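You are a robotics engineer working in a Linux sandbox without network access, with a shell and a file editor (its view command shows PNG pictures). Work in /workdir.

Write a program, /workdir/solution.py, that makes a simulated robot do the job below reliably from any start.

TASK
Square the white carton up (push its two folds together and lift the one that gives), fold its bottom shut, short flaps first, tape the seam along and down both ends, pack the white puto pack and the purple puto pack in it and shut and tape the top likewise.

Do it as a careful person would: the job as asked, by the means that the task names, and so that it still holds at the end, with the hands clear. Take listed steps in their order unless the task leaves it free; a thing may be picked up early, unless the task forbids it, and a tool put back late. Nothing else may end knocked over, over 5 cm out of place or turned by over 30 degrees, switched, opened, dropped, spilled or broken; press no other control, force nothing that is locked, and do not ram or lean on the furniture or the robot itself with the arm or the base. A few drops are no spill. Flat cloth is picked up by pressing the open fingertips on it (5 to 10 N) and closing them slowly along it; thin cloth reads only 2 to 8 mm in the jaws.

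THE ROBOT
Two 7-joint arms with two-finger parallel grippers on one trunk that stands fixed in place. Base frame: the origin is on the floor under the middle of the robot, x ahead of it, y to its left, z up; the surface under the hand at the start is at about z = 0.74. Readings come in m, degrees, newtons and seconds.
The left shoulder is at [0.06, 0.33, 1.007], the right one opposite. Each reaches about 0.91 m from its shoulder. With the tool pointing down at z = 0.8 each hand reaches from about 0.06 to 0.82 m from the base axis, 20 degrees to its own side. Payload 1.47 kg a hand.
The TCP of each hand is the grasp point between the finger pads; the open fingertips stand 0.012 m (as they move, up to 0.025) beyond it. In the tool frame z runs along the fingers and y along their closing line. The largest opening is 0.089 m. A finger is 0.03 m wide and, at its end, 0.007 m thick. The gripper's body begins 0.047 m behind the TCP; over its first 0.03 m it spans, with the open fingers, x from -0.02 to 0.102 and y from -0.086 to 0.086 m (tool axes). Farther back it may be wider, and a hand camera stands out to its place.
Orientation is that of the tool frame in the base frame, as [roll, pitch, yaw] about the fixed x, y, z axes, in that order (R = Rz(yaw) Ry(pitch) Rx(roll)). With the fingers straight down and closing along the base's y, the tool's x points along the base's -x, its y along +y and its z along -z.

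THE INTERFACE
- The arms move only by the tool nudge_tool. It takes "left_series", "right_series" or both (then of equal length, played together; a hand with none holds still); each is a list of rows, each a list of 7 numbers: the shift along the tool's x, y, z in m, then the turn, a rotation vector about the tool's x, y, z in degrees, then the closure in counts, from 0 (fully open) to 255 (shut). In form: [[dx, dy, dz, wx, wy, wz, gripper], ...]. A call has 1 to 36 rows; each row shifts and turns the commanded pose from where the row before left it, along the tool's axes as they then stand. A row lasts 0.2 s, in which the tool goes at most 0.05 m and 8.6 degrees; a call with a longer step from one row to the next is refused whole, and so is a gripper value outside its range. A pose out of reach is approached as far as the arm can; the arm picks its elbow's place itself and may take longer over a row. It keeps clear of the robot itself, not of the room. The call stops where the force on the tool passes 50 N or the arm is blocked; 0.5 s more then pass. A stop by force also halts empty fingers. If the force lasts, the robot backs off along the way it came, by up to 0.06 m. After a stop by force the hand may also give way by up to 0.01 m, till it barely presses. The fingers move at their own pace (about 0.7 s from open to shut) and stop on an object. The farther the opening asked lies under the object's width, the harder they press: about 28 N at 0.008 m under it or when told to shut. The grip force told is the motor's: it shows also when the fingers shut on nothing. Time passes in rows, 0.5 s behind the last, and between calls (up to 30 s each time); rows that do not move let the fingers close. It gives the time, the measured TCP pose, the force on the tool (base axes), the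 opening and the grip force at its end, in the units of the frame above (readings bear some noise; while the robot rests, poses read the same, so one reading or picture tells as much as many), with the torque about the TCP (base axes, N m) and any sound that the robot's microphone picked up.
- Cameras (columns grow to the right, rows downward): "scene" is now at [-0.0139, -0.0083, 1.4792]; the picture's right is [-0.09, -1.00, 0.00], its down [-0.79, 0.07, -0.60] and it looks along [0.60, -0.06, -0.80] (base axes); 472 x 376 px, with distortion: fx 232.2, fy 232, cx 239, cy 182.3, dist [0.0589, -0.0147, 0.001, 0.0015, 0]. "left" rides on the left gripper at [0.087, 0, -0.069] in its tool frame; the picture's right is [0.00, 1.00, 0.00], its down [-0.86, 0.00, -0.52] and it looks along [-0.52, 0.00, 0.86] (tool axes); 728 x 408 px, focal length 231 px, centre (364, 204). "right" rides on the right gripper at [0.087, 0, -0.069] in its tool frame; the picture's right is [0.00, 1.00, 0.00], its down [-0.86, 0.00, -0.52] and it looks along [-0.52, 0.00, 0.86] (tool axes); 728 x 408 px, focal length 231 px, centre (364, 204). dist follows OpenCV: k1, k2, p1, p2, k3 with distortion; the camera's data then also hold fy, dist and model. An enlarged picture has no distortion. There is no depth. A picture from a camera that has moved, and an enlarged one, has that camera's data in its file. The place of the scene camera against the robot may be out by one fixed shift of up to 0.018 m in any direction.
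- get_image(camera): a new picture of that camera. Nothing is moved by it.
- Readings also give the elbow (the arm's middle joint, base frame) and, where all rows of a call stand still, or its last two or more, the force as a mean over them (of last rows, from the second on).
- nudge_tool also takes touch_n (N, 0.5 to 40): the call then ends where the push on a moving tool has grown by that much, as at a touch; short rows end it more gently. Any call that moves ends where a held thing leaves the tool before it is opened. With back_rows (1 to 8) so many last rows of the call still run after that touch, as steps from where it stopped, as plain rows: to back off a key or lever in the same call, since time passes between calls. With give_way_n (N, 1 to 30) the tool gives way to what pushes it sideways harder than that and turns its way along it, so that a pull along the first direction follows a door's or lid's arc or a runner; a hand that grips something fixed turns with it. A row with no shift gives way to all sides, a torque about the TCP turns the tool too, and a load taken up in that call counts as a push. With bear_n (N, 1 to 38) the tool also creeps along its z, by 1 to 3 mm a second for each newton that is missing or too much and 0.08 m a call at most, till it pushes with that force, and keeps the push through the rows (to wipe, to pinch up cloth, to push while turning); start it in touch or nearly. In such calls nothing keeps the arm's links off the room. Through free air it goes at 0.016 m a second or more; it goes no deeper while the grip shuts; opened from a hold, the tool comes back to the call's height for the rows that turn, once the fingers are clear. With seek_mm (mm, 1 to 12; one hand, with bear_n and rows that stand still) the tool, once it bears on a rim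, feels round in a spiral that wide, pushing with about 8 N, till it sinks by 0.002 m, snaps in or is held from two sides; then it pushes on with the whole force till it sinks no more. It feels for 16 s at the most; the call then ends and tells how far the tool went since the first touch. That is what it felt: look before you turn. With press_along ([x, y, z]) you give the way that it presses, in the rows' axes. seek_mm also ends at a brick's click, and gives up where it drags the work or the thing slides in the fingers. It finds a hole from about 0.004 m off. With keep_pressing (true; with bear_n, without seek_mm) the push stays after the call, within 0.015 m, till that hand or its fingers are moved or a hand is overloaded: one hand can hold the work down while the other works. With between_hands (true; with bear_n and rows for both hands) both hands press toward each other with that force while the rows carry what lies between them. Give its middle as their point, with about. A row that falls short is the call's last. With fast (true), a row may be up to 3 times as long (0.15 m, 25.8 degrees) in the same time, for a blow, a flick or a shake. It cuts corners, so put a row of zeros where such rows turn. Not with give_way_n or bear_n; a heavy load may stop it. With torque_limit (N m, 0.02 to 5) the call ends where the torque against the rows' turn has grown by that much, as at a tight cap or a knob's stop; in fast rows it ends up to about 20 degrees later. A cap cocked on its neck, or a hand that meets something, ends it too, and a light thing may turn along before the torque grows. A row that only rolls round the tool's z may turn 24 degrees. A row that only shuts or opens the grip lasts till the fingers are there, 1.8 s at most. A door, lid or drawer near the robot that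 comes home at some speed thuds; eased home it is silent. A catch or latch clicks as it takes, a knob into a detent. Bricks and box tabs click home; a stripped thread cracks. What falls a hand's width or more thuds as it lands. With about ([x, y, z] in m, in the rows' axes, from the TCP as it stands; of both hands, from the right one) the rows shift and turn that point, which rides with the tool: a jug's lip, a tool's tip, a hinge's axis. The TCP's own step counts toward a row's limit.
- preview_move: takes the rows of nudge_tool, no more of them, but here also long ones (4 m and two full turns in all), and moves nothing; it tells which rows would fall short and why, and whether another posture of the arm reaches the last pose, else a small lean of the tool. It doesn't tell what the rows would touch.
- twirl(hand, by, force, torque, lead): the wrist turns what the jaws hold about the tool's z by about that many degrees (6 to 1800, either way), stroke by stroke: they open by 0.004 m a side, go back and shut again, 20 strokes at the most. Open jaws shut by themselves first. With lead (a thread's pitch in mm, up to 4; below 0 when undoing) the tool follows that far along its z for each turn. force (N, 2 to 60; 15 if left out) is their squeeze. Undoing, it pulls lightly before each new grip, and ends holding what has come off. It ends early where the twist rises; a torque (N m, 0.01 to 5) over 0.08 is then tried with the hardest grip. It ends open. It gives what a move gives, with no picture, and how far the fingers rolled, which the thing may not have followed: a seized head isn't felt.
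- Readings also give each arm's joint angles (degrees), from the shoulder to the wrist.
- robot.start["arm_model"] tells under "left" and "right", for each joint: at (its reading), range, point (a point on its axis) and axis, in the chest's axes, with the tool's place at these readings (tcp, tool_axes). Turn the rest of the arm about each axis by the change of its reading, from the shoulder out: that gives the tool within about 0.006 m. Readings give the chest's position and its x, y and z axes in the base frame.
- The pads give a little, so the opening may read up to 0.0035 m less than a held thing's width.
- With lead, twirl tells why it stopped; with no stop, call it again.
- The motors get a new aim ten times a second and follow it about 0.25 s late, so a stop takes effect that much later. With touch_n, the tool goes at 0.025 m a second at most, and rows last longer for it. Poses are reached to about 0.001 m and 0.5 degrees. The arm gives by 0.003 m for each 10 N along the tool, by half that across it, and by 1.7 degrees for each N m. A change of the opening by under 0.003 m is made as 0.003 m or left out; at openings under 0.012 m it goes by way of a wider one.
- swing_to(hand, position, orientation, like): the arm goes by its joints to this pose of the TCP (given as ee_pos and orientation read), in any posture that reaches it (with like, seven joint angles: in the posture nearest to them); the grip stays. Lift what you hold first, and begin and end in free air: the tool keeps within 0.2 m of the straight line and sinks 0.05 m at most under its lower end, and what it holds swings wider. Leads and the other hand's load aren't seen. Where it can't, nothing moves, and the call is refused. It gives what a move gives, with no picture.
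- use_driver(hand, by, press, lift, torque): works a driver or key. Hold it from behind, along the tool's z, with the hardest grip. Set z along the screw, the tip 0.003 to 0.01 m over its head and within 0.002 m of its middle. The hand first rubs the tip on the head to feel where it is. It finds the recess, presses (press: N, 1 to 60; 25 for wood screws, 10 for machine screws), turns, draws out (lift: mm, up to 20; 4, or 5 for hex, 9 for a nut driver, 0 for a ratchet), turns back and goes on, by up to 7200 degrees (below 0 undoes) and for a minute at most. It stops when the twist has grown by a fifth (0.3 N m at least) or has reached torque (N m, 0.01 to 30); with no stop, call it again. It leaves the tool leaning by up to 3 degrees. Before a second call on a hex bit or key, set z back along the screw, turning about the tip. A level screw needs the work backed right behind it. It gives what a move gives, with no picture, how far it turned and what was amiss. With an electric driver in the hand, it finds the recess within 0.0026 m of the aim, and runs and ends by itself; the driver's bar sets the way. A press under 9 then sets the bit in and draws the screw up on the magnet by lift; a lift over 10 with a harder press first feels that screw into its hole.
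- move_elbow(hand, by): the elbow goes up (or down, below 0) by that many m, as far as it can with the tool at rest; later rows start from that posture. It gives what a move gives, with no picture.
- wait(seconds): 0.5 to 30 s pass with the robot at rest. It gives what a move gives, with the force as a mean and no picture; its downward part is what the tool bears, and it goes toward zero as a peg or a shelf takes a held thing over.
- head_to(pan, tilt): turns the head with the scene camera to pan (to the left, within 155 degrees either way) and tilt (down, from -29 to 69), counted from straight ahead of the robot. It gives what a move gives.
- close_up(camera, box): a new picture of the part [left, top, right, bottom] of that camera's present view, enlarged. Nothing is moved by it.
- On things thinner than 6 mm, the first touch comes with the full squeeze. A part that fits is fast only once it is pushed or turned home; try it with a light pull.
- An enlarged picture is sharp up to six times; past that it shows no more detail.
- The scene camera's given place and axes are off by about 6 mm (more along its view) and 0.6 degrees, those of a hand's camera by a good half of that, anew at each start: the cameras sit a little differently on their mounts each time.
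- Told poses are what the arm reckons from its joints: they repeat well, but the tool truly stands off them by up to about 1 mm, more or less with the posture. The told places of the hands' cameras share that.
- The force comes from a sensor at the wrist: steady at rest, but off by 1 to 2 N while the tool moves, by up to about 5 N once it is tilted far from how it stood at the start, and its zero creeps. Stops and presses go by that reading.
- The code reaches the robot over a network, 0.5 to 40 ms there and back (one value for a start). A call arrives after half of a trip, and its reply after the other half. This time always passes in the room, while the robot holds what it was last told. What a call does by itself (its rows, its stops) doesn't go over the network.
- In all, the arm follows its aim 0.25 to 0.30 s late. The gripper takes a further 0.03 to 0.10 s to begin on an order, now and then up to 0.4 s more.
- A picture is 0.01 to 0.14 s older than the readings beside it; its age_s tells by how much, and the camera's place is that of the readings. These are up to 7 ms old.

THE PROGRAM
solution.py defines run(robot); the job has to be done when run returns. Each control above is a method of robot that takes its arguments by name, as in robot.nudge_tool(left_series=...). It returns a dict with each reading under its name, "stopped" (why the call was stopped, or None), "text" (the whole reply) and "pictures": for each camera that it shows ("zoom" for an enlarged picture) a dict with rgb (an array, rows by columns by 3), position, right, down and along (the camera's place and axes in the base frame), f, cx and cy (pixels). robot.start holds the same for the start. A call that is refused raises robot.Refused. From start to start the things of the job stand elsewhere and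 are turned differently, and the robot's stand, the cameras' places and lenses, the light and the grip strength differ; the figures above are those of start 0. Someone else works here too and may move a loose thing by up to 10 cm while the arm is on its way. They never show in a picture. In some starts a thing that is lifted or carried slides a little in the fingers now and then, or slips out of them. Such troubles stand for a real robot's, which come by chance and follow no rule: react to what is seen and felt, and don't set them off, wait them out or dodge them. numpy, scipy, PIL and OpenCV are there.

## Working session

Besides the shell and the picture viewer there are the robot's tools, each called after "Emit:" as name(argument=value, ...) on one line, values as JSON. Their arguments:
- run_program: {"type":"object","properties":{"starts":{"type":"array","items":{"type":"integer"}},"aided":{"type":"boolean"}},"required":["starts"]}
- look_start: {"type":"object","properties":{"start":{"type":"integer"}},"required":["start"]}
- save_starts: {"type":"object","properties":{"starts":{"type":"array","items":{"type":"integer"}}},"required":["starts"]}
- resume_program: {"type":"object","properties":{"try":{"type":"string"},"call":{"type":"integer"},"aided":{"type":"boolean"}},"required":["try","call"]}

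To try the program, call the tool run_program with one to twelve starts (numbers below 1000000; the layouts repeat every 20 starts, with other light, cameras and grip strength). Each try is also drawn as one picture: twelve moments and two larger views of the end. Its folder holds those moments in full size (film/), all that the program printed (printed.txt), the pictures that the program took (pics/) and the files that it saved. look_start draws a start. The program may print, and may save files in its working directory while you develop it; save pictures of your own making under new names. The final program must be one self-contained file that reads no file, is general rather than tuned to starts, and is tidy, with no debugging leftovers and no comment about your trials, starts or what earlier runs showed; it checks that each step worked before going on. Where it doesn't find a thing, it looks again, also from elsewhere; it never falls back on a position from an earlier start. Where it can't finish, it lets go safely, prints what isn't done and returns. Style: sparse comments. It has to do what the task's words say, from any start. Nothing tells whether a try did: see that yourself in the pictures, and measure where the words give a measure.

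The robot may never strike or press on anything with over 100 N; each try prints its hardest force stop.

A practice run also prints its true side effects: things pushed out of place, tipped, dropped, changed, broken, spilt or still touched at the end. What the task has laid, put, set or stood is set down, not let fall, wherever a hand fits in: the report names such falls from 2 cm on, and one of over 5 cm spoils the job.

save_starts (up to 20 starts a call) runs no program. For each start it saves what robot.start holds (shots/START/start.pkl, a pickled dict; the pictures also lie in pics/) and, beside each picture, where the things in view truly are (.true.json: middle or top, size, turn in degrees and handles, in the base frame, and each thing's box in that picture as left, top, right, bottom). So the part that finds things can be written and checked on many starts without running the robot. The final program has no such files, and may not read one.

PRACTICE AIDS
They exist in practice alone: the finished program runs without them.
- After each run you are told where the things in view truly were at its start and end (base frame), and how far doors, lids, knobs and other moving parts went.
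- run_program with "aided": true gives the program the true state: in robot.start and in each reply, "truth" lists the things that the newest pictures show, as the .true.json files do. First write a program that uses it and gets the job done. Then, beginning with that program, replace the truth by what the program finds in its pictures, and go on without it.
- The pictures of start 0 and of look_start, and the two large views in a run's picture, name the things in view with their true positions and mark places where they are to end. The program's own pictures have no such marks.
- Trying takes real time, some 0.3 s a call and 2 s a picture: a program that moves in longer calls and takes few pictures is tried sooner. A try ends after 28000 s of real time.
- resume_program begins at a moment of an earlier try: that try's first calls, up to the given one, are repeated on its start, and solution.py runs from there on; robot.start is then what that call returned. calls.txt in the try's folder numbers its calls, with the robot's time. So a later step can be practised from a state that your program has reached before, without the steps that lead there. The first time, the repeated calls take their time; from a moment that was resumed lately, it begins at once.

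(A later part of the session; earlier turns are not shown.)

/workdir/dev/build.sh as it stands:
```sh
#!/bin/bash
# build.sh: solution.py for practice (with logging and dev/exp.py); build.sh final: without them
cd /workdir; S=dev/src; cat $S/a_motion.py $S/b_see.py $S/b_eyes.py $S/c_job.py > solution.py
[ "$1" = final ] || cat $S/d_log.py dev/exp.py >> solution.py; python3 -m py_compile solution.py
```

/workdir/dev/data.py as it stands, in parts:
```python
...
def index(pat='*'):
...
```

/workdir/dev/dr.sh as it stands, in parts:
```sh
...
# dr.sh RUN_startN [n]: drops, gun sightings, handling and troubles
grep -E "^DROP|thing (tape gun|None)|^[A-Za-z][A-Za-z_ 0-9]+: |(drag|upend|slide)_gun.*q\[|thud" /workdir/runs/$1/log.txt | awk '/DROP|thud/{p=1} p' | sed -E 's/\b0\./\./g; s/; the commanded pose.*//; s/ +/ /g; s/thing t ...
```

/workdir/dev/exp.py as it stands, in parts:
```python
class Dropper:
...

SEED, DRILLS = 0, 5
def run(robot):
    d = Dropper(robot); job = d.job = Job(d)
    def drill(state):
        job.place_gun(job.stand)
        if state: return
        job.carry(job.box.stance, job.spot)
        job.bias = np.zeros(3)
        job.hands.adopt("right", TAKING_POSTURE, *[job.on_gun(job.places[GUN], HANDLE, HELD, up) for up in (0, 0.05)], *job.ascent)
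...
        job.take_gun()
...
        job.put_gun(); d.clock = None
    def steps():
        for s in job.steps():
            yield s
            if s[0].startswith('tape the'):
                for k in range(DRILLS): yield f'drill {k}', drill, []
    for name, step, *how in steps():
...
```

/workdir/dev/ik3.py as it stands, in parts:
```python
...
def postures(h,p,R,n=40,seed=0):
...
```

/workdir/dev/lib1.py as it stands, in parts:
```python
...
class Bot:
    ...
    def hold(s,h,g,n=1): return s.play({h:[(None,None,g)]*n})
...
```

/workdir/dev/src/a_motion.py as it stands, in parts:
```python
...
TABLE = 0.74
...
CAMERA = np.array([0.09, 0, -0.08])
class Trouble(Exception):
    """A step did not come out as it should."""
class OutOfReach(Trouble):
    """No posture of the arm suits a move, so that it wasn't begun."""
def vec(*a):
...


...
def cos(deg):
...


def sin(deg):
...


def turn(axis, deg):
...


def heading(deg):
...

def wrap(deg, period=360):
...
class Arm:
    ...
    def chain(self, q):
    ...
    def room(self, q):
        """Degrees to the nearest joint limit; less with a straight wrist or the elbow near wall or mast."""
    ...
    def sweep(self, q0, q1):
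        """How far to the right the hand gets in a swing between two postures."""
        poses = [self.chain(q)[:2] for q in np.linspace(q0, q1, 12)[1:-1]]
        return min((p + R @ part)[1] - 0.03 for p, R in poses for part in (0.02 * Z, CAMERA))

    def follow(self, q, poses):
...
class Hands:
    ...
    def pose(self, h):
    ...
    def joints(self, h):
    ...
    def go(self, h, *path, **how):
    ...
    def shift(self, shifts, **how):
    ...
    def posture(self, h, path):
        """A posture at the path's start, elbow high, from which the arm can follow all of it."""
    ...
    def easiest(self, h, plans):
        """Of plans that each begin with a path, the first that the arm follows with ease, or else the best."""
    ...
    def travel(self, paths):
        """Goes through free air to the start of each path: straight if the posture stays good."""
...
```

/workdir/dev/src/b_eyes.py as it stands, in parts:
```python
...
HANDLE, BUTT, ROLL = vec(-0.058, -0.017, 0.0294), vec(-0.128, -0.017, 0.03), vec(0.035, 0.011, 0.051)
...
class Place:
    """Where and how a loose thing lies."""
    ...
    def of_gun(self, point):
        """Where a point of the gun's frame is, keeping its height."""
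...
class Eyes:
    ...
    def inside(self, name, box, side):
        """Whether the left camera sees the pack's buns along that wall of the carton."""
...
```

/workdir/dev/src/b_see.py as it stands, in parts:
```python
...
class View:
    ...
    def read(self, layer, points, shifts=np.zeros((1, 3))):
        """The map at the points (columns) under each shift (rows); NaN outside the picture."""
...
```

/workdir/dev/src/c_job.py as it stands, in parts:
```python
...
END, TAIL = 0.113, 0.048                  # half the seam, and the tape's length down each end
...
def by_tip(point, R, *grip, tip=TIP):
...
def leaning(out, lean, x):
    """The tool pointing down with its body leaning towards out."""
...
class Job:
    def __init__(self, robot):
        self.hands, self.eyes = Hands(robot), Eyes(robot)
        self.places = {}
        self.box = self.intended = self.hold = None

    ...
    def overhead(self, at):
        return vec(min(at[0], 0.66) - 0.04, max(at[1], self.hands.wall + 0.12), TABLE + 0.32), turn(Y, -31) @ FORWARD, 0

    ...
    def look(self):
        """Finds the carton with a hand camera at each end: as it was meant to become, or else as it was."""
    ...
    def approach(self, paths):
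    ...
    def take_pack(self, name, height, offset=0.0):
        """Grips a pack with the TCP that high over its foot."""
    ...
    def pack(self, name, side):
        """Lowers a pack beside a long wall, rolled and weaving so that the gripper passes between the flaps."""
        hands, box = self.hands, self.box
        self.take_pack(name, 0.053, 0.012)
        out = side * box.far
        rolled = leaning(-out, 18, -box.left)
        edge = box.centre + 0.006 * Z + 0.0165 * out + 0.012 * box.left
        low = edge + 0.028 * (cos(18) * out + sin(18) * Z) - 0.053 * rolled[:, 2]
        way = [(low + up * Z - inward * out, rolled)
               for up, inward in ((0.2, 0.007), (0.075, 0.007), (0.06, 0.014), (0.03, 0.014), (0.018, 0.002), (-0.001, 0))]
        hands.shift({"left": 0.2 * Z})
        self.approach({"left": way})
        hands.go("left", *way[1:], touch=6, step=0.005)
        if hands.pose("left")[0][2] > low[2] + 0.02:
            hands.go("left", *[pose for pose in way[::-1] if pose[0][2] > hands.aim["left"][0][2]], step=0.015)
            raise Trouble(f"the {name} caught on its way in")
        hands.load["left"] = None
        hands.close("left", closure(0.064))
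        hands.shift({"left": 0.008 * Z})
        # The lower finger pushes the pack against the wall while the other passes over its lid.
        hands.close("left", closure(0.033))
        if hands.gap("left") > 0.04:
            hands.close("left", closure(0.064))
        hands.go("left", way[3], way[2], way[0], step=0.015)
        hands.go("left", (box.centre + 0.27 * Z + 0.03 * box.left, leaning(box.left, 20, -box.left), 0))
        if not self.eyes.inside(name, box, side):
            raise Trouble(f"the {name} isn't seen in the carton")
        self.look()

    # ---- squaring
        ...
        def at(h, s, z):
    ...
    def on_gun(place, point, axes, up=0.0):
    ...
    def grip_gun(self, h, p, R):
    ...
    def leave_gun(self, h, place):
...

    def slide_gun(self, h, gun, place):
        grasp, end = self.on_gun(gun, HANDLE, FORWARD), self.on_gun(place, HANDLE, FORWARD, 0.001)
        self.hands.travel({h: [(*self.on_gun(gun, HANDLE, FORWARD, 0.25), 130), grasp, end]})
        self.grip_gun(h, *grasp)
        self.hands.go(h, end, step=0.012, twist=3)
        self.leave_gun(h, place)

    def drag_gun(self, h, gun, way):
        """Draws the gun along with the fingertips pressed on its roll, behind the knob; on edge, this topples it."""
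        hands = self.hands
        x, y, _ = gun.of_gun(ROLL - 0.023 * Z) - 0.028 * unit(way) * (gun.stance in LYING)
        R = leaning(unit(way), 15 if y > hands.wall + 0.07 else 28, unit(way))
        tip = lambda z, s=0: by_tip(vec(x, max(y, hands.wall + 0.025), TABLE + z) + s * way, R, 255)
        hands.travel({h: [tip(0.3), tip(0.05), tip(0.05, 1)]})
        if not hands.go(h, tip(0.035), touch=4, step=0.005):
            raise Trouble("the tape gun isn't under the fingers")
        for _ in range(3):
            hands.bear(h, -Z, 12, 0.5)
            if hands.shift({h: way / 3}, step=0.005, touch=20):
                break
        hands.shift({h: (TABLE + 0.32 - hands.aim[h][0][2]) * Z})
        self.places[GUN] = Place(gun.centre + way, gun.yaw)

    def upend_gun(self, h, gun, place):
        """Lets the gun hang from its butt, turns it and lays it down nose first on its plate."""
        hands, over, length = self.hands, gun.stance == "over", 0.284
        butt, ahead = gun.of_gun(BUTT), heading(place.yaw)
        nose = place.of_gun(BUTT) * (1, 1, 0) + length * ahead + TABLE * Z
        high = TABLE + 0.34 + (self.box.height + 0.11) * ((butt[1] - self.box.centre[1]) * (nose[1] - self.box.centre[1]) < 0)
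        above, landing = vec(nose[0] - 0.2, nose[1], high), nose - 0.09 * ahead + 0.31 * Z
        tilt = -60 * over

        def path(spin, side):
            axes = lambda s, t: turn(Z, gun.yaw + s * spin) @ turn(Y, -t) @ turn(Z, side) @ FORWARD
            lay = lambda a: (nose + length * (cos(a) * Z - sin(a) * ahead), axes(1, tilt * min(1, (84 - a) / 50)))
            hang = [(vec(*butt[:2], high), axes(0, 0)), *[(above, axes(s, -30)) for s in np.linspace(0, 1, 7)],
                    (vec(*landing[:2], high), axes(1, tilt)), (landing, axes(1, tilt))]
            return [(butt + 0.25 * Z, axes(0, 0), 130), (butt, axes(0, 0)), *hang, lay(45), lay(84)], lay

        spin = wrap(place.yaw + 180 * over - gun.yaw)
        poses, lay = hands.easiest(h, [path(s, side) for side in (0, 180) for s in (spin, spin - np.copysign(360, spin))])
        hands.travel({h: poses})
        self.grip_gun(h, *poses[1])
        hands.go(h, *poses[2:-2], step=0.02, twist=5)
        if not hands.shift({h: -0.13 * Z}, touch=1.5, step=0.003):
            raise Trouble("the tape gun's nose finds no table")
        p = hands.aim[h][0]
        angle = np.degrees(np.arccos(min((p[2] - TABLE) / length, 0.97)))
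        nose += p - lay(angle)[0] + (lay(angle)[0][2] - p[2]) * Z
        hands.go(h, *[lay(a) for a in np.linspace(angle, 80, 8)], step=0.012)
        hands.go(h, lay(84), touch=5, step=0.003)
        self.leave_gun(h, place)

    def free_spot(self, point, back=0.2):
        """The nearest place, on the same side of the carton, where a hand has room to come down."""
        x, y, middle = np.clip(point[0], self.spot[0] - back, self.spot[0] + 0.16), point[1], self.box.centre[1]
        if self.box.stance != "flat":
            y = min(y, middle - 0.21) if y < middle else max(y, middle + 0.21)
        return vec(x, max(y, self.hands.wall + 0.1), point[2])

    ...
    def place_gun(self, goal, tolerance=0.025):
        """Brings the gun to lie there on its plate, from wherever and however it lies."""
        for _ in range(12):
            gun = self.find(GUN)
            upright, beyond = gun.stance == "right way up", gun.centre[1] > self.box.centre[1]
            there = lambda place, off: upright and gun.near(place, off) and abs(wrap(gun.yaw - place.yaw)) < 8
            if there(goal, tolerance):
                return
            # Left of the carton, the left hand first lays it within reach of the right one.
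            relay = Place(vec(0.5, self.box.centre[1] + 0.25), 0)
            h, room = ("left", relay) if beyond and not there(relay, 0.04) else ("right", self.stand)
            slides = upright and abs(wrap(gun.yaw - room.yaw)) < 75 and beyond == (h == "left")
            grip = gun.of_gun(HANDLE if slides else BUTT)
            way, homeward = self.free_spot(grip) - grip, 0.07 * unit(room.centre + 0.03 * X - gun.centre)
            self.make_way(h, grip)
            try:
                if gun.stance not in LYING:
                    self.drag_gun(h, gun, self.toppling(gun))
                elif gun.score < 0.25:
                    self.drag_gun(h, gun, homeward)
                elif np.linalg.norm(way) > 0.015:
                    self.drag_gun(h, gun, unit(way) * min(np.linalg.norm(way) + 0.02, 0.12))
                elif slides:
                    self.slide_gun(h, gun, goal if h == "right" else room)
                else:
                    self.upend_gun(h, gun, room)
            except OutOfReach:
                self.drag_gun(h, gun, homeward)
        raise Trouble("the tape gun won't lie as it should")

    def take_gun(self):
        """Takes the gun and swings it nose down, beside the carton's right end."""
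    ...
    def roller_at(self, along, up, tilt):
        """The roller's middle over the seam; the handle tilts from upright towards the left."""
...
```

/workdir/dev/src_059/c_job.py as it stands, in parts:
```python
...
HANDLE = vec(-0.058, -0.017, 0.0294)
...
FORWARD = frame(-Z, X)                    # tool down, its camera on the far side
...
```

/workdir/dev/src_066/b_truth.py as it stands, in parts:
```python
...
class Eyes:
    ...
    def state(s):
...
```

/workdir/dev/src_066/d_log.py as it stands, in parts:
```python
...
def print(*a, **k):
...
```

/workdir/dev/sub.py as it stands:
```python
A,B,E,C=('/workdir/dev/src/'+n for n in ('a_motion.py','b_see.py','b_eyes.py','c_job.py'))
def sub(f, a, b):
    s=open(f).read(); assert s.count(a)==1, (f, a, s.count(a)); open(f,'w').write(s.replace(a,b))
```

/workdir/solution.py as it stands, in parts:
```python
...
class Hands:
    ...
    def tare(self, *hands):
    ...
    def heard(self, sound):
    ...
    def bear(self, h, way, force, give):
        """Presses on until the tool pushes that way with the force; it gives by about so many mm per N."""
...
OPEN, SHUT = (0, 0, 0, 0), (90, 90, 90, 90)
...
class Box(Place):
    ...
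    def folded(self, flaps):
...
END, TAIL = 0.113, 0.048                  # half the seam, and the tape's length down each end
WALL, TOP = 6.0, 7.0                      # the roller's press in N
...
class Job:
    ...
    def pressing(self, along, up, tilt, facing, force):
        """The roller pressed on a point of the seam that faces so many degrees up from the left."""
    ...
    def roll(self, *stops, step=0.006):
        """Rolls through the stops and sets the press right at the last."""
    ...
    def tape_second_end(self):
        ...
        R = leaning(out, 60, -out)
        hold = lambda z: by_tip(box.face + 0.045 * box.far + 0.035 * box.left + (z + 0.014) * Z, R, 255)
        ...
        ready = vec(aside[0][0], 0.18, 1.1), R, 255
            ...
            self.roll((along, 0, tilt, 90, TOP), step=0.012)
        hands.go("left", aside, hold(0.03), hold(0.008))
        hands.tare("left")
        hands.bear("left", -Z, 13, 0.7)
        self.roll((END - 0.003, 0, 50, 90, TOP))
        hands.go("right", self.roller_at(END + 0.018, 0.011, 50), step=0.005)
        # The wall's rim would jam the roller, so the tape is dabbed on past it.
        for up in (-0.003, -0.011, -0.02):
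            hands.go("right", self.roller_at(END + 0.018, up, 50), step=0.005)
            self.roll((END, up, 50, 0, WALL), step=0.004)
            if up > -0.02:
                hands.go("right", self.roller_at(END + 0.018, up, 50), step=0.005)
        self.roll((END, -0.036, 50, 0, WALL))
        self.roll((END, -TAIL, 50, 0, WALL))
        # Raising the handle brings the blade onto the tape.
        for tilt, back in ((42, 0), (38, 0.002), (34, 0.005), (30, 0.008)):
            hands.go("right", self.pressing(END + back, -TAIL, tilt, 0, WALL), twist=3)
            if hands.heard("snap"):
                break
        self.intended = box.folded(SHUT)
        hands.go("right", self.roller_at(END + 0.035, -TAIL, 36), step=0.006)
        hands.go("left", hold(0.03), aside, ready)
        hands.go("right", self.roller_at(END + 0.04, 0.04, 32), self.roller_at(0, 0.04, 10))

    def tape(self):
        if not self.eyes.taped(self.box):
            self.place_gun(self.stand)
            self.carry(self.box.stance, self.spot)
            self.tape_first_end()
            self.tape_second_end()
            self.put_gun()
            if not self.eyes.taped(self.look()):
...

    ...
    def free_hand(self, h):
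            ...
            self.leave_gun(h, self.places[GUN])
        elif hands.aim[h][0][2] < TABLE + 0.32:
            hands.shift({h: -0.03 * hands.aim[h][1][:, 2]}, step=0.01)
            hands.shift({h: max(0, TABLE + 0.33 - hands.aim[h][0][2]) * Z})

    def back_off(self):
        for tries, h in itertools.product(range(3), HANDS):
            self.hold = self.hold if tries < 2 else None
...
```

```bash
cd /workdir && f=runs/071_start23/log.txt; c() { sed -E 's/\b0\./\./g; s/ +/ /g; s/\| stops so far: [0-9]+//; s/hardest press of base, trunk or arm so far/HP/' | cut -c1-170; }; n=$(grep -n "right \[ *0.437 -0.382\] 158" $f | head -1 | cut -d: -f1); sed -n "$n,$((n+11))p" $f | c; echo ...; n=$(grep -n "over \[ *0.226 -0.493\]" $f | head -1 | cut -d: -f1); sed -n "$n,$((n+32))p" $f | grep -E "q\[|drill|thing" | c
```

```text
 V89 thing tape gun right [ .437 -.382] 158 s=.62 err[-2. 5.] -1 t0
626 upend_gun:1135 SW r[.563 -.414 1.02 ] F[-1.7 0 -.1] q[-31 7 23 101 -3 73 14] 
627 upend_gun:1135 r[.563 -.414 1.02 ] F[-1.7 0 0 ] q[-31 7 23 101 -3 73 14] 
629 grip_gun:1079 r[.563 -.414 .82 ] F[.3 0 .5] 
632 grip_gun:1080 r[.562 -.414 .769] F[0 .2 0 ] 
633 grip_gun:1082 r[.562 -.414 .769] F[.8 -.5 0 ] 
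637 upend_gun:1137 r[.562 -.414 1.065] F[0 0 -.1] row 16 (right hand): the held thing left the tool 
drill 1: stopped in row 16 (right hand): the held thing left the tool; the commanded pose is now the measured one
639 look:754 l[.41 .099 1.08 ] F[-.3 .2 .4] q[19 -18 6 119 16 73 111] r[.41 -.42 1.08] F[.6 -.6 -.4] q[-39 -19 13 117 18 89 61] 
 V92 carton inverted [ .41 -.159] .0 err[-2. .] -.2
644 find:736 r[.397 -.382 1.06 ] F[1.3 -.1 .2] q[-15 -53 2 154 11 48 -18] 
 V93 thing tape gun on [ .589 -.441] 94 s=.51 err[25. 7.] 1 t90
...
 V230 thing tape gun over [ .226 -.493] 80 s=.45 err[-1. 4.] -1 t176
1876 drag_gun:1107 SW r[.237 -.481 1.064] F[-2.7 1 .6] q[22 -62 -24 141 -35 104 -71] 
1877 drag_gun:1107 r[.237 -.481 1.064] F[-2.7 .9 .6] q[22 -62 -24 141 -35 104 -71] 
1902 find:736 SW r[.162 -.368 1.06 ] F[1.4 -.7 -.6] q[-23 -74 -9 148 4 108 -62] 
1902 find:736 SW r[.162 -.368 1.06 ] F[1.4 -.7 -.6] q[-23 -74 -9 148 4 108 -62] 
1902 find:736 SW r[.162 -.368 1.06 ] F[1.4 -.7 -.6] q[-23 -74 -9 148 4 108 -62] 
drill 2: the right arm can't swing there: it found no way there; nothing moved
1906 look:754 l[.41 .1 1.08] F[-.2 -.1 0 ] q[19 -18 6 119 16 73 111] r[.41 -.419 1.08 ] F[1.1 -.6 -.6] q[-60 -22 29 116 23 91 56] 
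1910 find:736 SW r[.269 -.43 1.096] F[1 .1 0 ] q[-70 -56 14 137 28 99 -7] 
1910 find:736 SW r[.269 -.43 1.096] F[1 .1 0 ] q[-70 -56 14 137 28 99 -7] 
1910 find:736 SW r[.269 -.43 1.096] F[1 .1 0 ] q[-70 -56 14 137 28 99 -7] 
drill 2: the right arm can't swing there: it found no way there; nothing moved
1912 look:754 SW r[.411 -.419 1.08 ] F[.2 0 .3] q[-21 -18 -2 117 13 88 66] 
1912 look:754 l[.41 .1 1.08] F[0 .2 0 ] q[19 -18 6 119 16 73 111] 
1916 find:736 SW r[.254 -.423 1.116] F[.9 -.4 0 ] q[-55 -55 -0 137 24 99 -5] 
1916 find:736 SW r[.254 -.423 1.116] F[.9 -.4 0 ] q[-55 -55 -0 137 24 99 -5] 
1916 find:736 SW r[.254 -.423 1.116] F[.9 -.4 0 ] q[-55 -55 -0 137 24 99 -5] 
drill 2: the right arm can't swing there: it found no way there; nothing moved
1918 look:754 l[.41 .101 1.08 ] F[.4 0 -.1] q[19 -18 6 119 16 73 111] r[.41 -.42 1.081] F[0 0 .4] q[-68 -23 35 116 25 93 53] 
1923 find:736 r[.213 -.387 1.06 ] F[1.4 0 -.1] q[-36 -96 -7 162 11 88 -34] 
 V240 thing tape gun over [ .252 -.391] 81 s=.42 err[-2. 5.] -0 t176
1932 upend_gun:1135 SW r[.212 -.512 1.021] F[-1.8 .2 -.1] q[32 -83 -39 142 -42 112 -72] !! the right forearm leant on something, up to 21 N  stopped (right hand): the arm
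```

```bash
cd /workdir && grep -hE "upend_gun:1137|grip_gun:1082" -A0 runs/071_start2[39]/log.txt runs/070_start[19]/log.txt | grep -B1 upend | grep -v '^--' | sed -E 's/\b0\./\./g; s/ +/ /g; s/!!.*row/row/; s/!!.*//' | cut -c1-90 | paste - - | cut -c1-190; grep -B8 "upend_gun:1081" runs/065_start43/log.txt | grep thing
```

```text
633 grip_gun:1082 r[.562 -.414 .769] F[.8 -.5 0 ] 	637 upend_gun:1137 r[.562 -.414 1.065] F[0 0 -.1] row 16 (right hand): the held thing left
727 grip_gun:1082 r[.384 -.512 .771] F[.7 -.8 .1] 	744 upend_gun:1137 r[.557 -.458 1.049] F[3 -1 -3.5] 
992 grip_gun:1082 r[.274 -.389 .769] F[-.7 .4 -.2] 	1007 upend_gun:1137 r[.557 -.458 1.05 ] F[2.9 -.5 -3.4] 
1117 grip_gun:1082 r[.55 -.358 .77 ] F[.6 -.7 .2] 	1120 upend_gun:1137 r[.549 -.357 1.067] F[.4 0 .2] row 16 (right hand): the held thing lef
1177 grip_gun:1082 r[.492 -.513 .77 ] F[.6 .3 -.1] 	1198 upend_gun:1137 r[.558 -.46 1.051] F[2.9 -.7 -3.7] 
1658 grip_gun:1082 r[.385 -.49 .769] F[-.2 0 0 ] 	1674 upend_gun:1137 r[.558 -.46 1.051] F[3 -.9 -3.3] 
1784 grip_gun:1082 r[.38 -.518 .77 ] F[.7 -.5 .2] 	1801 upend_gun:1137 r[.558 -.46 1.05 ] F[3 -.8 -3.3] 
1992 grip_gun:1082 r[.215 -.515 .77 ] F[.4 -.7 -.1] 	2013 upend_gun:1137 r[.558 -.46 1.051] F[2.6 -1 -3 ] 
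2123 grip_gun:1082 r[.218 -.512 .77 ] F[.3 -.6 .2] 	2144 upend_gun:1137 r[.558 -.459 1.05 ] F[3.2 -.7 -3.3] 
2274 grip_gun:1082 r[.553 -.519 .77 ] F[0 -.2 0 ] 	2278 upend_gun:1137 r[.553 -.52 1.061] F[.2 -.2 -.2] row 16 (right hand): the held thing l
2336 grip_gun:1082 r[.348 -.45 .771] F[-1.5 -.4 .4] 	2351 upend_gun:1137 r[.557 -.459 1.05 ] F[3.3 -1 -3 ] 
710 grip_gun:1082 r[.583 -.665 .77 ] F[-.2 -.1 -.2] 	729 upend_gun:1137 r[.648 -.51 1.05 ] F[-2.6 0 -4 ] 
   V72 thing tape gun right [ 0.451 -0.391] 81 s=0.37
542 upend_gun:1081 r[0.448 -0.519 1.067] F[-0.2 -0.1 0.5] row 16 (right hand): the held thing left the tool 
   V78 thing tape gun over [ 0.368 -0.399] -34 s=0.52
```

```bash
cd /workdir/dev && python3 - <<'EOF'
from sw2 import *
a,b=np.radians([-36,-96,-7,162,11,88,-34]),np.radians([32,-83,-39,142,-42,112,-72])
for q in np.linspace(a,b,4): print(arm.chain(q)[2][[2,3,4]].round(2).tolist())
from sub import *
sub(A,'''        """How far to the right the hand gets in a swing between two postures."""
        poses = [self.chain(q)[:2] for q in np.linspace(q0, q1, 12)[1:-1]]
        return min((p + R @ part)[1] - 0.03 for p, R in poses for part in (0.02 * Z, CAMERA))
''','''        """How far to the right the hand or the elbow gets in a swing between two postures."""
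        chains = [self.chain(q) for q in np.linspace(q0, q1, 12)[1:-1]]
        return min(y for p, R, joints, _ in chains for _, y, _ in (p + 0.02 * R[:, 2], p + R @ CAMERA, joints[3])) - 0.03
''')
sub(C,'vec(min(at[0], 0.66) - 0.04,','vec(np.clip(at[0] - 0.04, 0.3, 0.62),')
sub(C,'np.clip(point[0], self.spot[0] - back, self.spot[0] + 0.16)','np.clip(point[0], max(self.spot[0] - back, 0.3), self.spot[0] + 0.16)')
s=open(C).read(); i=s.index('    def slide_gun('); j=s.index('    def drag_gun(')
s=s[:i]+'''    def slide_gun(self, h, gun, place):
        """Slides the gun by its handle, turning it where there is room; it is lifted if the carton is in the way."""
        hands, swivel = self.hands, wrap(place.yaw - gun.yaw)
        lift = (self.box.height + 0.2) * ((gun.centre[1] - self.box.centre[1]) * (place.centre[1] - self.box.centre[1]) < 0)
        turning = [(Place(place.centre, gun.yaw + s * swivel), 0.001) for s in np.linspace(0, 1, 7)] * int(abs(swivel) > 45)
        stops = [(gun, 0.25), (gun, 0), *([(gun, lift), (place, lift), (place, 0.1)] if lift else turning), (place, 0.001)]
        poses, = hands.easiest(h, [([(*self.on_gun(at, HANDLE, turn(Z, side) @ FORWARD, up), 130) for at, up in stops],)
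                                   for side in (0, 180)])
        hands.travel({h: poses})
        self.grip_gun(h, *poses[1][:2])
        hands.go(h, *[pose[:2] for pose in poses[2:]], step=0.012, twist=3)
        self.leave_gun(h, place)

'''+s[j:]
i=s.index('    def upend_gun('); j=s.index('        poses, lay = hands.easiest')
s=s[:i]+'''    def upend_gun(self, h, gun, place):
        """Lets an overturned gun hang from its butt, turns it and lays it down nose first on its plate."""
        hands, length = self.hands, 0.284
        butt, ahead = gun.of_gun(BUTT), heading(place.yaw)
        nose = place.of_gun(BUTT) * (1, 1, 0) + length * ahead + TABLE * Z
        above, landing = vec(nose[0] - 0.2, nose[1], TABLE + 0.34), nose - 0.09 * ahead + 0.31 * Z

        def path(spin, side):
            axes = lambda s, tilt: turn(Z, gun.yaw + s * spin) @ turn(Y, tilt) @ turn(Z, side) @ FORWARD
            lay = lambda a: (nose + length * (cos(a) * Z - sin(a) * ahead), axes(1, 60 * min(1, (84 - a) / 50)))
            hang = [(vec(*butt[:2], above[2]), axes(0, 0)), *[(above, axes(s, 30)) for s in np.linspace(0, 1, 7)],
                    (landing + 0.03 * Z, axes(1, 60)), (landing, axes(1, 60))]
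            return [(butt + 0.25 * Z, axes(0, 0), 130), (butt, axes(0, 0)), *hang, lay(45), lay(84)], lay

        spin = wrap(place.yaw + 180 - gun.yaw)
'''+s[j:]
open(C,'w').write(s)
sub(C,'''            slides = upright and abs(wrap(gun.yaw - room.yaw)) < 75 and beyond == (h == "left")
            grip = gun.of_gun(HANDLE if slides else BUTT)
''','''            grip = gun.of_gun(HANDLE if upright else BUTT)
''')
sub(C,'''                elif slides:
                    self.slide_gun(h, gun, goal if h == "right" else room)
''','''                elif upright:
                    self.slide_gun(h, gun, room if beyond or abs(wrap(gun.yaw - goal.yaw)) > 45 else goal)
''')
EOF
grep -n "def slide_gun" -A14 src/c_job.py >/dev/null; grep -n "def easiest" -A14 src/a_motion.py | head -3
```

```text
[[-0.18, -0.16, 0.98], [-0.18, -0.16, 1.03], [0.03, -0.34, 1.24]]
[[-0.22, -0.26, 1.0], [-0.23, -0.28, 1.05], [0.02, -0.4, 1.26]]
[[-0.23, -0.38, 1.02], [-0.22, -0.4, 1.07], [0.05, -0.47, 1.27]]
[[-0.19, -0.48, 1.04], [-0.16, -0.51, 1.08], [0.13, -0.52, 1.27]]
298:    def easiest(self, h, plans):
299-        """Of plans that each begin with a path, the first that the arm follows with ease, or else the best."""
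300-        best = 0, None
```

```bash
cd /workdir/dev && python3 - <<'EOF'
from sub import *
sub(C,'''        hands, box = self.hands, self.box
        self.take_pack(name, 0.053, 0.012)
''','''        hands, box = self.hands, self.box
        if name in self.offered and self.packed(name, side):
            return
        self.take_pack(name, 0.053, 0.012)
''')
sub(C,'''        self.approach({"left": way})
        hands.go("left", *way[1:], touch=6''','''        self.approach({"left": way})
        self.offered.add(name)
        hands.go("left", *way[1:], touch=6''')
sub(C,'''        hands.go("left", (box.centre + 0.27 * Z + 0.03 * box.left, leaning(box.left, 20, -box.left), 0))
        if not self.eyes.inside(name, box, side):
            raise Trouble(f"the {name} isn't seen in the carton")
        self.look()
''','''        if not self.packed(name, side):
            raise Trouble(f"the {name} isn't seen in the carton")
        self.look()

    def packed(self, name, side):
        box = self.box
        self.hands.travel({"left": [(box.centre + 0.27 * Z + 0.03 * box.left, leaning(box.left, 20, -box.left), 0)]})
        return self.eyes.inside(name, box, side)
''')
sub(C,'''        self.places = {}
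''','''        self.places, self.offered = {}, set()
''')
sub(A,'''    def easiest(self, h, plans):
        """Of plans that each begin with a path, the first that the arm follows with ease, or else the best."""
        best = 0, None
        for plan in plans:
            try:
                best = max(best, (self.posture(h, plan[0])[0], plan), key=lambda pair: pair[0])
            except OutOfReach:
                continue
            if best[0] > 10:
                break
        if best[1] is None:
            raise OutOfReach(f"out of the {h} arm's reach")
        return best[1]
''','''    def easiest(self, h, paths):
        """The number of the first path that the arm follows with ease, or else of the best."""
        margins = []
        for path in paths:
            try:
                margins.append(self.posture(h, path)[0])
            except OutOfReach:
                margins.append(0)
            if margins[-1] > 10:
                break
        return int(np.argmax(margins))
''')
sub(C,'''        poses, = hands.easiest(h, [([(*self.on_gun(at, HANDLE, turn(Z, side) @ FORWARD, up), 130) for at, up in stops],)
                                   for side in (0, 180)])
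''','''        paths = [[(*self.on_gun(at, HANDLE, turn(Z, side) @ FORWARD, up), 130) for at, up in stops] for side in (0, 180)]
        poses = paths[hands.easiest(h, paths)]
''')
sub(C,'''        poses, lay = hands.easiest(h, [path(s, side) for side in (0, 180) for s in (spin, spin - np.copysign(360, spin))])
''','''        plans = [path(s, side) for side in (0, 180) for s in (spin, spin - np.copysign(360, spin))]
        poses, lay = plans[hands.easiest(h, [poses for poses, _ in plans])]
''')
s=open('exp_drill.py').read()
s=s.replace("        d.clock = d.rng.uniform(2, 11); state.append(1)\n        job.take_gun()\n","""        state.append(1); job.take_gun(); H = job.hands; k = len(done); done.append(1)
        if k % 5 in (0, 3):
            p, R = job.roller_at(0, .09, 10); H.go('right', job.roller_at(-END - .06, .09, -2), (p, R), job.roller_at(END + .06, .09, 32), job.roller_at(END + .06, d.rng.uniform(-.05, .04), 32))
            d.clock = 0; H.shift({'right': .01 * Z})
        d.clock = d.rng.uniform(0, 8)
""").replace("    def drill(state):","    done = []\n    def drill(state):").replace("SEED, DRILLS = 0, 5","SEED, DRILLS = 1, 4")
s=s.replace("            if s[0].startswith('tape the'):\n","""            if s[0] == 'lay the tape gun aside':
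                yield 'shove', shove
            if s[0].startswith('tape the'):
""").replace("    def steps():","""    def shove():
        b, H = job.look(), job.hands; R = leaning(b.left, 30, b.left)
        tip = lambda s, up=0: by_tip(b.top + (.125 - s) * b.left + (up - .03) * Z, R, 255)
        H.travel({'left': [tip(-.02, .2), tip(-.02), tip(.09)]}); H.go('left', tip(-.02), tip(.09), tip(.07, .2), step=.01); print('SHOVED')
    def steps():""")
open('exp_drill.py','w').write(s)
EOF
cp exp_drill.py exp.py; cd ..; dev/build.sh; python3 dev/fake.py 0 3 6 9 2>&1 | cut -c1-300
```

```text
0 667s 24 swings  []
3 670s 27 swings  []
6 653s 23 swings  []
9 660s 23 swings  []
```

```bash
cd /workdir; cmp dev/exp.py dev/exp_drill.py && grep -c "class Dropper" solution.py; tail -32 dev/exp_drill.py
```

```text
1
    d = Dropper(robot); job = d.job = Job(d)
    done = []
    def drill(state):
        job.place_gun(job.stand)
        if state: return
        job.carry(job.box.stance, job.spot)
        job.bias = np.zeros(3)
        job.hands.adopt("right", TAKING_POSTURE, *[job.on_gun(job.places[GUN], HANDLE, HELD, up) for up in (0, 0.05)], *job.ascent)
        state.append(1); job.take_gun(); H = job.hands; k = len(done); done.append(1)
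        if k % 5 in (0, 3):
            p, R = job.roller_at(0, .09, 10); H.go('right', job.roller_at(-END - .06, .09, -2), (p, R), job.roller_at(END + .06, .09, 32), job.roller_at(END + .06, d.rng.uniform(-.05, .04), 32))
            d.clock = 0; H.shift({'right': .01 * Z})
        d.clock = d.rng.uniform(0, 8)
        job.hands.go("right", job.roller_at(-END - 0.04, -TAIL, -2))
        job.put_gun(); d.clock = None
    def shove():
        b, H = job.look(), job.hands; R = leaning(b.left, 30, b.left)
        tip = lambda s, up=0: by_tip(b.top + (.125 - s) * b.left + (up - .03) * Z, R, 255)
        H.travel({'left': [tip(-.02, .2), tip(-.02), tip(.09)]}); H.go('left', tip(-.02), tip(.09), tip(.07, .2), step=.01); print('SHOVED')
    def steps():
        for s in job.steps():
            yield s
            if s[0] == 'lay the tape gun aside':
                yield 'shove', shove
            if s[0].startswith('tape the'):
                for k in range(DRILLS): yield f'drill {k}', drill, []
    for name, step, *how in steps():
        try: job.attempt(name, step, *how)
        except Trouble as why:
            builtins.print(f"Not done: {name} ({why})"); return
    print("The carton is done")
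run = guarded(run)
```

Emit:
run_program(starts=[3,11], aided=true)

```text
start 3: the program ran to its end; ended at 1512 s after 807 calls; force stops 1, the hardest at 68 N; side effects: none; picture: runs/072_start3/film.png
truly, at the start (base frame, m): white carton middle [0.366, -0.015, 0.741], turned -90.0 degrees; white puto pack middle [0.424, 0.156, 0.762], turned 0.0 degrees; white carton inside top [0.321, -0.015, 0.818], turned -90.0 degrees; purple puto pack middle [0.381, 0.318, 0.762], turned 57.0 degrees; white carton left wall middle [0.366, 0.02, 0.748], turned to 2.0 degrees (shut 90.0, open 0.0); white carton left top flap middle [0.451, 0.02, 0.748], turned to 0.0 degrees (shut 90.0, open 0.0); white carton front top flap middle [0.454, -0.015, 0.741], turned to 0.0 degrees (shut 90.0, open 0.0); white carton left bottom flap middle [0.281, 0.02, 0.748], turned to 0.0 degrees (shut 90.0, open 0.0); white carton front bottom flap middle [0.278, -0.015, 0.741], turned to 0.0 degrees (shut 90.0, open 0.0); white carton back wall middle [0.366, -0.165, 0.75], turned to 178.0 degrees (shut 90.0, open 0.0); white carton back top flap middle [0.454, -0.165, 0.75], turned to 0.0 degrees (shut 90.0, open 0.0); white carton back bottom flap middle [0.278, -0.165, 0.75], turned to 0.0 degrees (shut 90.0, open 0.0); carton leaflet middle [0.735, -0.09, 0.873], turned -90.0 degrees
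truly, at the end (base frame, m): white carton middle [0.486, -0.117, 0.791], turned -87.0 degrees; red tape gun middle [0.392, -0.412, 0.769], turned 9.0 degrees; white carton left top flap middle [0.406, -0.047, 0.838], turned to 89.9 degrees (shut 90.0, open 0.0); white carton right top flap middle [0.413, -0.194, 0.838], turned to 89.9 degrees (shut 90.0, open 0.0); white carton left wall middle [0.404, -0.009, 0.791], turned to 89.8 degrees (shut 90.0, open 0.0); white carton right wall middle [0.415, -0.232, 0.791], turned to 89.8 degrees (shut 90.0, open 0.0); white carton front top flap middle [0.448, -0.119, 0.841], turned to 90.2 degrees (shut 90.0, open 0.0); white carton back top flap middle [0.371, -0.123, 0.841], turned to 90.1 degrees (shut 90.0, open 0.0); white carton back wall middle [0.333, -0.125, 0.791], turned to 90.2 degrees (shut 90.0, open 0.0)
truly, parts that move: white carton left wall turns from 90 (shut) to 0 (open) degrees: 2 at the start, 2 to 134.9 on the way, 89.8 at the end; white carton left top flap turns from 90 (shut) to 0 (open) degrees: 0 at the start, 0 to 115 on the way, 89.9 at the end; white carton front top flap turns from 90 (shut) to 0 (open) degrees: 0 at the start, -1.5 to 90.3 on the way, 90.2 at the end; white carton left bottom flap turns from 90 (shut) to 0 (open) degrees: 0 at the start, 0 to 116 on the way, 89.7 at the end; white carton front bottom flap turns from 90 (shut) to 0 (open) degrees: 0 at the start, 0 to 90.3 on the way, 90 at the end; white carton back wall turns from 90 (shut) to 0 (open) degrees: 178 at the start, 45.1 to 178 on the way, 90.2 at the end; white carton back top flap turns from 90 (shut) to 0 (open) degrees: 0 at the start, -3.3 to 90.3 on the way, 90.1 at the end; white carton back bottom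 flap turns from 90 (shut) to 0 (open) degrees: 0 at the start, 0 to 90.3 on the way, 90 at the end

start 11: the program ran to its end; ended at 1565 s after 863 calls; force stops 2, the hardest at 66 N; side effects: none; picture: runs/072_start11/film.png
truly, at the start (base frame, m): white carton middle [0.395, -0.126, 0.741], turned -111.0 degrees; white puto pack middle [0.432, 0.076, 0.762], turned 158.0 degrees; white carton inside top [0.353, -0.11, 0.818], turned -111.0 degrees; purple puto pack middle [0.459, 0.221, 0.762], turned 163.0 degrees; white carton back top flap middle [0.423, -0.298, 0.75], turned to 0.0 degrees (shut 90.0, open 0.0); carton leaflet middle [0.712, -0.129, 0.873], turned -74.0 degrees; white carton front top flap middle [0.477, -0.158, 0.741], turned to 0.0 degrees (shut 90.0, open 0.0); white carton left top flap middle [0.486, -0.124, 0.748], turned to 0.0 degrees (shut 90.0, open 0.0); white carton back wall middle [0.341, -0.266, 0.75], turned to 178.0 degrees (shut 90.0, open 0.0); white carton left wall middle [0.407, -0.094, 0.748], turned to 2.0 degrees (shut 90.0, open 0.0); red tape gun middle [0.492, -0.549, 0.769], turned 20.0 degrees; steamer cloth middle [0.722, 0.315, 0.767], its own corners [[0.644, 0.368, 0.743], [0.611, 0.264, 0.742], [0.756, 0.244, 0.74], [0.75, 0.453, 0.787]], 25% lying open; white carton back bottom flap middle [0.259, -0.234, 0.75], turned to 0.0 degrees (shut 90.0, open 0.0); white carton left bottom flap middle [0.329, -0.063, 0.748], turned to 0.0 degrees (shut 90.0, open 0.0); white carton front bottom flap middle [0.313, -0.095, 0.741], turned to 0.0 degrees (shut 90.0, open 0.0)
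truly, at the end (base frame, m): white carton middle [0.488, -0.166, 0.791], turned -89.0 degrees; red tape gun middle [0.493, -0.546, 0.769], turned 19.0 degrees; white carton left top flap middle [0.411, -0.093, 0.838], turned to 89.9 degrees (shut 90.0, open 0.0); white carton left wall middle [0.41, -0.055, 0.791], turned to 89.9 degrees (shut 90.0, open 0.0); white carton front top flap middle [0.45, -0.166, 0.841], turned to 90.2 degrees (shut 90.0, open 0.0); white carton back top flap middle [0.373, -0.167, 0.841], turned to 90.1 degrees (shut 90.0, open 0.0); white carton right top flap middle [0.413, -0.24, 0.838], turned to 89.9 degrees (shut 90.0, open 0.0); white carton right wall middle [0.413, -0.278, 0.791], turned to 89.9 degrees (shut 90.0, open 0.0); white carton back wall middle [0.335, -0.168, 0.791], turned to 90.1 degrees (shut 90.0, open 0.0)
truly, parts that move: white carton back top flap turns from 90 (shut) to 0 (open) degrees: 0 at the start, -2.9 to 90.3 on the way, 90.1 at the end; white carton front top flap turns from 90 (shut) to 0 (open) degrees: 0 at the start, -1.6 to 90.3 on the way, 90.2 at the end; white carton left top flap turns from 90 (shut) to 0 (open) degrees: 0 at the start, 0 to 113.8 on the way, 89.9 at the end; white carton back wall turns from 90 (shut) to 0 (open) degrees: 178 at the start, 45.2 to 178 on the way, 90.1 at the end; white carton left wall turns from 90 (shut) to 0 (open) degrees: 2 at the start, 2 to 134.8 on the way, 89.9 at the end; white carton back bottom flap turns from 90 (shut) to 0 (open) degrees: 0 at the start, -1.5 to 90.3 on the way, 90 at the end; white carton left bottom flap turns from 90 (shut) to 0 (open) degrees: 0 at the start, 0 to 115.5 on the way, 89.7 at the end; white carton front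 bottom flap turns from 90 (shut) to 0 (open) degrees: 0 at the start, -1.5 to 90.3 on the way, 90 at the end
```

```bash
cd /workdir && cp dev/exp_whole.py dev/exp.py && dev/build.sh final; c() { sed -E 's/\b0\./\./g; s/ +/ /g; s/\| stops so far: [0-9]+//; s/hardest press of base, trunk or arm so far/HP/; s/; the commanded pose.*//' | cut -c1-190; }; for s in 3 11; do echo "== $s"; grep -E "^[A-Za-z][A-Za-z_ 0-9]+: " runs/072_start$s/log.txt | grep -v "held thing" | c; grep -E -B4 "^[0-9]+ .*(force on the tool|blocked|leant)" runs/072_start$s/log.txt | c | head -24; grep -A8 SHOVED runs/072_start$s/log.txt | c | cut -c1-110; done
```

```text
== 3
drill 0: an arm fell short of its aim
drill 3: an arm fell short of its aim
turn it on its side: the carton has been moved
drill 1: stopped in row 23 (right hand): the force on the tool passed its limit at 68 N (the readings are from after the stop) (hand on the other arm)
 V192 held_gun pitch .0 grip [-5. -1. 8.]
1187 take_gun:1209 r[.435 -.46 1.04 ] F[-.2 .2 -3.7] q[-34 -42 7 156 52 36 -69] 
1190 take_gun:1211 SW r[.436 -.46 1.039] F[.1 0 -4.1] q[ 27 -63 -48 156 -58 38 -164] 
 V193 held_gun pitch -.5 grip [-6. 1. 7.]
1195 attempt:1365 r[.426 .054 1.124] F[-.8 .6 -4 ] !! stops so far: 1, the hardest at 68 N row 23 (right hand): the force on the tool passed its limit at 68 N (the readings are from 
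SHOVED
645 approach:764 SW l[.404 .047 1.04 ] F[-.1 .5 1.2] q[ 2 -37 30 150 80 36 54] 
648 approach:764 l[.404 .047 1.04 ] F[0 .6 1.2] q[ 2 -37 30 150 79 36 54] r[.408 -.365 1.04 ] F[.3 .1 0 ] q[-6
 V100 moved True
turn it on its side: the carton has been moved
649 free_hand:1349 l[.391 .067 1.059] F[.3 -.2 0 ] 
650 free_hand:1350 l[.391 .067 1.07 ] F[0 -.3 -.2] 
651 free_hand:1349 r[.395 -.386 1.058] F[.1 .2 -.1] 
652 free_hand:1350 r[.395 -.386 1.071] F[0 .1 -.2] 
== 11
drill 0: an arm fell short of its aim
drill 2: the tape gun has slid in the fingers
turn it on its side: the carton has been moved
drill 0: stopped in row 23 (right hand): the force on the tool passed its limit at 66 N (the readings are from after the stop) (hand on the other arm)
drill 2: stopped in row 23 (right hand): the force on the tool passed its limit at 62 N (the readings are from after the stop) (hand on the other arm)
 V200 held_gun pitch .0 grip [-2. -2. .]
1272 take_gun:1209 r[.435 -.46 1.04 ] F[.5 .6 -4.3] q[-37 -42 9 155 54 38 -71] 
1276 take_gun:1211 SW r[.435 -.46 1.04 ] F[-.1 .1 -3.9] q[ 27 -63 -48 156 -58 38 -163] 
 V201 held_gun pitch .0 grip [-1. -2. .]
1281 attempt:1365 r[.425 .056 1.119] F[.3 -.7 -5.1] !! stops so far: 1, the hardest at 66 N row 23 (right hand): the force on the tool passed its limit at 66 N (the readings are from 
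--
 V224 held_gun pitch .5 grip [-1. -3. .]
1453 take_gun:1209 r[.435 -.46 1.039] F[-.5 .1 -3.7] q[-38 -42 9 155 55 38 -71] !! stops so far: 1, the hardest at 66 N 
1456 take_gun:1211 SW r[.436 -.46 1.039] F[-1 .4 -4.2] q[ 28 -63 -49 156 -58 38 -164] !! stops so far: 1, the hardest at 66 N 
 V225 held_gun pitch .0 grip [-. -2. -1.]
1461 attempt:1365 r[.422 .053 1.12 ] F[.4 -.6 -5.3] !! stops so far: 2, the hardest at 66 N row 23 (right hand): the force on the tool passed its limit at 62 N (the readings are from 
SHOVED
858 approach:764 l[.409 .064 1.04 ] F[-.8 .4 .3] q[38 -32 -5 151 58 26 58] r[.368 -.347 1.04 ] F[-.4 .6 -.4] q
 V123 moved True
turn it on its side: the carton has been moved
860 free_hand:1349 l[.399 .085 1.059] F[.2 0 -.2] 
860 free_hand:1350 l[.399 .085 1.07 ] F[.6 .3 .1] 
862 free_hand:1349 r[.354 -.366 1.059] F[.3 0 -.1] 
862 free_hand:1350 r[.354 -.366 1.07 ] F[.1 .4 -.2] 
864 look:752 l[.393 .118 1.08 ] F[.9 -.7 -.4] q[14 -23 9 123 18 74 109] r[.393 -.403 1.08 ] F[.3 -.3 .4] q[-47
```

```bash
cd /workdir && grep -A7 "push_left" runs/072_start3/log.txt | sed -E 's/\b0\./\./g; s/ +/ /g; s/ q\[[^]]*\]//g' | cut -c1-100 | head -7; cd dev; python3 - <<'EOF'
from sub import *
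s=open(C).read(); i=s.index('        hands.go("left", aside, hold(0.03), hold(0.008))'); j=s.index('    def tape(self):')
s=s[:i]+'''        try:
            hands.go("left", aside, hold(0.03), hold(0.008))
            hands.tare("left")
            hands.bear("left", -Z, 13, 0.7)
            self.roll_down_and_cut()
        finally:
            hands.go("left", hold(0.03), aside, ready)
        hands.go("right", self.roller_at(END + 0.04, 0.04, 32), self.roller_at(0, 0.04, 10))

    def roll_down_and_cut(self):
        hands = self.hands
        self.roll((END - 0.003, 0, 50, 90, TOP))
        hands.go("right", self.roller_at(END + 0.018, 0.011, 50), step=0.005)
        # The wall's rim would jam the roller, so the tape is dabbed on past it.
        for up in (-0.003, -0.011, -0.02):
            hands.go("right", self.roller_at(END + 0.018, up, 50), step=0.005)
            self.roll((END, up, 50, 0, WALL), step=0.004)
            if up > -0.02:
                hands.go("right", self.roller_at(END + 0.018, up, 50), step=0.005)
        self.roll((END, -0.036, 50, 0, WALL))
        self.roll((END, -TAIL, 50, 0, WALL))
        # Raising the handle brings the blade onto the tape.
        for tilt, back in ((42, 0), (38, 0.002), (34, 0.005), (30, 0.008)):
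            hands.go("right", self.pressing(END + back, -TAIL, tilt, 0, WALL), twist=3)
            if hands.heard("snap"):
                break
        self.intended = self.box.folded(SHUT)
        hands.go("right", self.roller_at(END + 0.035, -TAIL, 36), step=0.006)

'''+s[j:]
open(C,'w').write(s)
sub(C,'''        elif hands.aim[h][0][2] < TABLE + 0.32:
            hands.shift({h: -0.03 * hands.aim[h][1][:, 2]}, step=0.01)
            hands.shift({h: max(0, TABLE + 0.33 - hands.aim[h][0][2]) * Z})
''','''        elif hands.aim[h][0][2] < TABLE + 0.32:
            hands.shift({h: -0.03 * hands.aim[h][1][:, 2]}, step=0.01)
            hands.shift({h: max(0, TABLE + 0.33 - hands.aim[h][0][2]) * Z})
        if h == "right" and hands.aim[h][0][1] > -0.1:
            hands.shift({h: (-0.25 - hands.aim[h][0][1]) * Y})
''')
EOF
cd ..; dev/build.sh; python3 dev/fake.py 4 12 | cut -c1-200; grep -c Dropper solution.py; rm -rf dev/src_073; cp -r dev/src dev/src_073
```

```text
674 push_left:959 r[.409 -.29 .907] F[0 -.2 .1] 
676 push_left:960 r[.41 -.31 1.107] F[.4 -.1 -.2] 
678 look:752 l[.41 .1 1.08] F[0 -.2 .2] r[.409 -.42 1.08 ] F[.4 0 -.6] 
 V112 carton inverted [ .409 -.152] -.1 err[-1. -.] -.3
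680 look:752 l[.409 .108 1.08 ] F[0 -.1 0 ] r[.409 -.411 1.08 ] F[-.2 .2 .6] 
 V115 carton inverted [ .41 -.152] .2 err[-1. -1.] -.1
684 approach:764 l[.405 .054 1.04 ] F[-.2 .8 .8] r[.405 -.358 1.041] F[.3 -.2 .2] 
4 655s 23 swings  []
12 663s 24 swings  []
0
```

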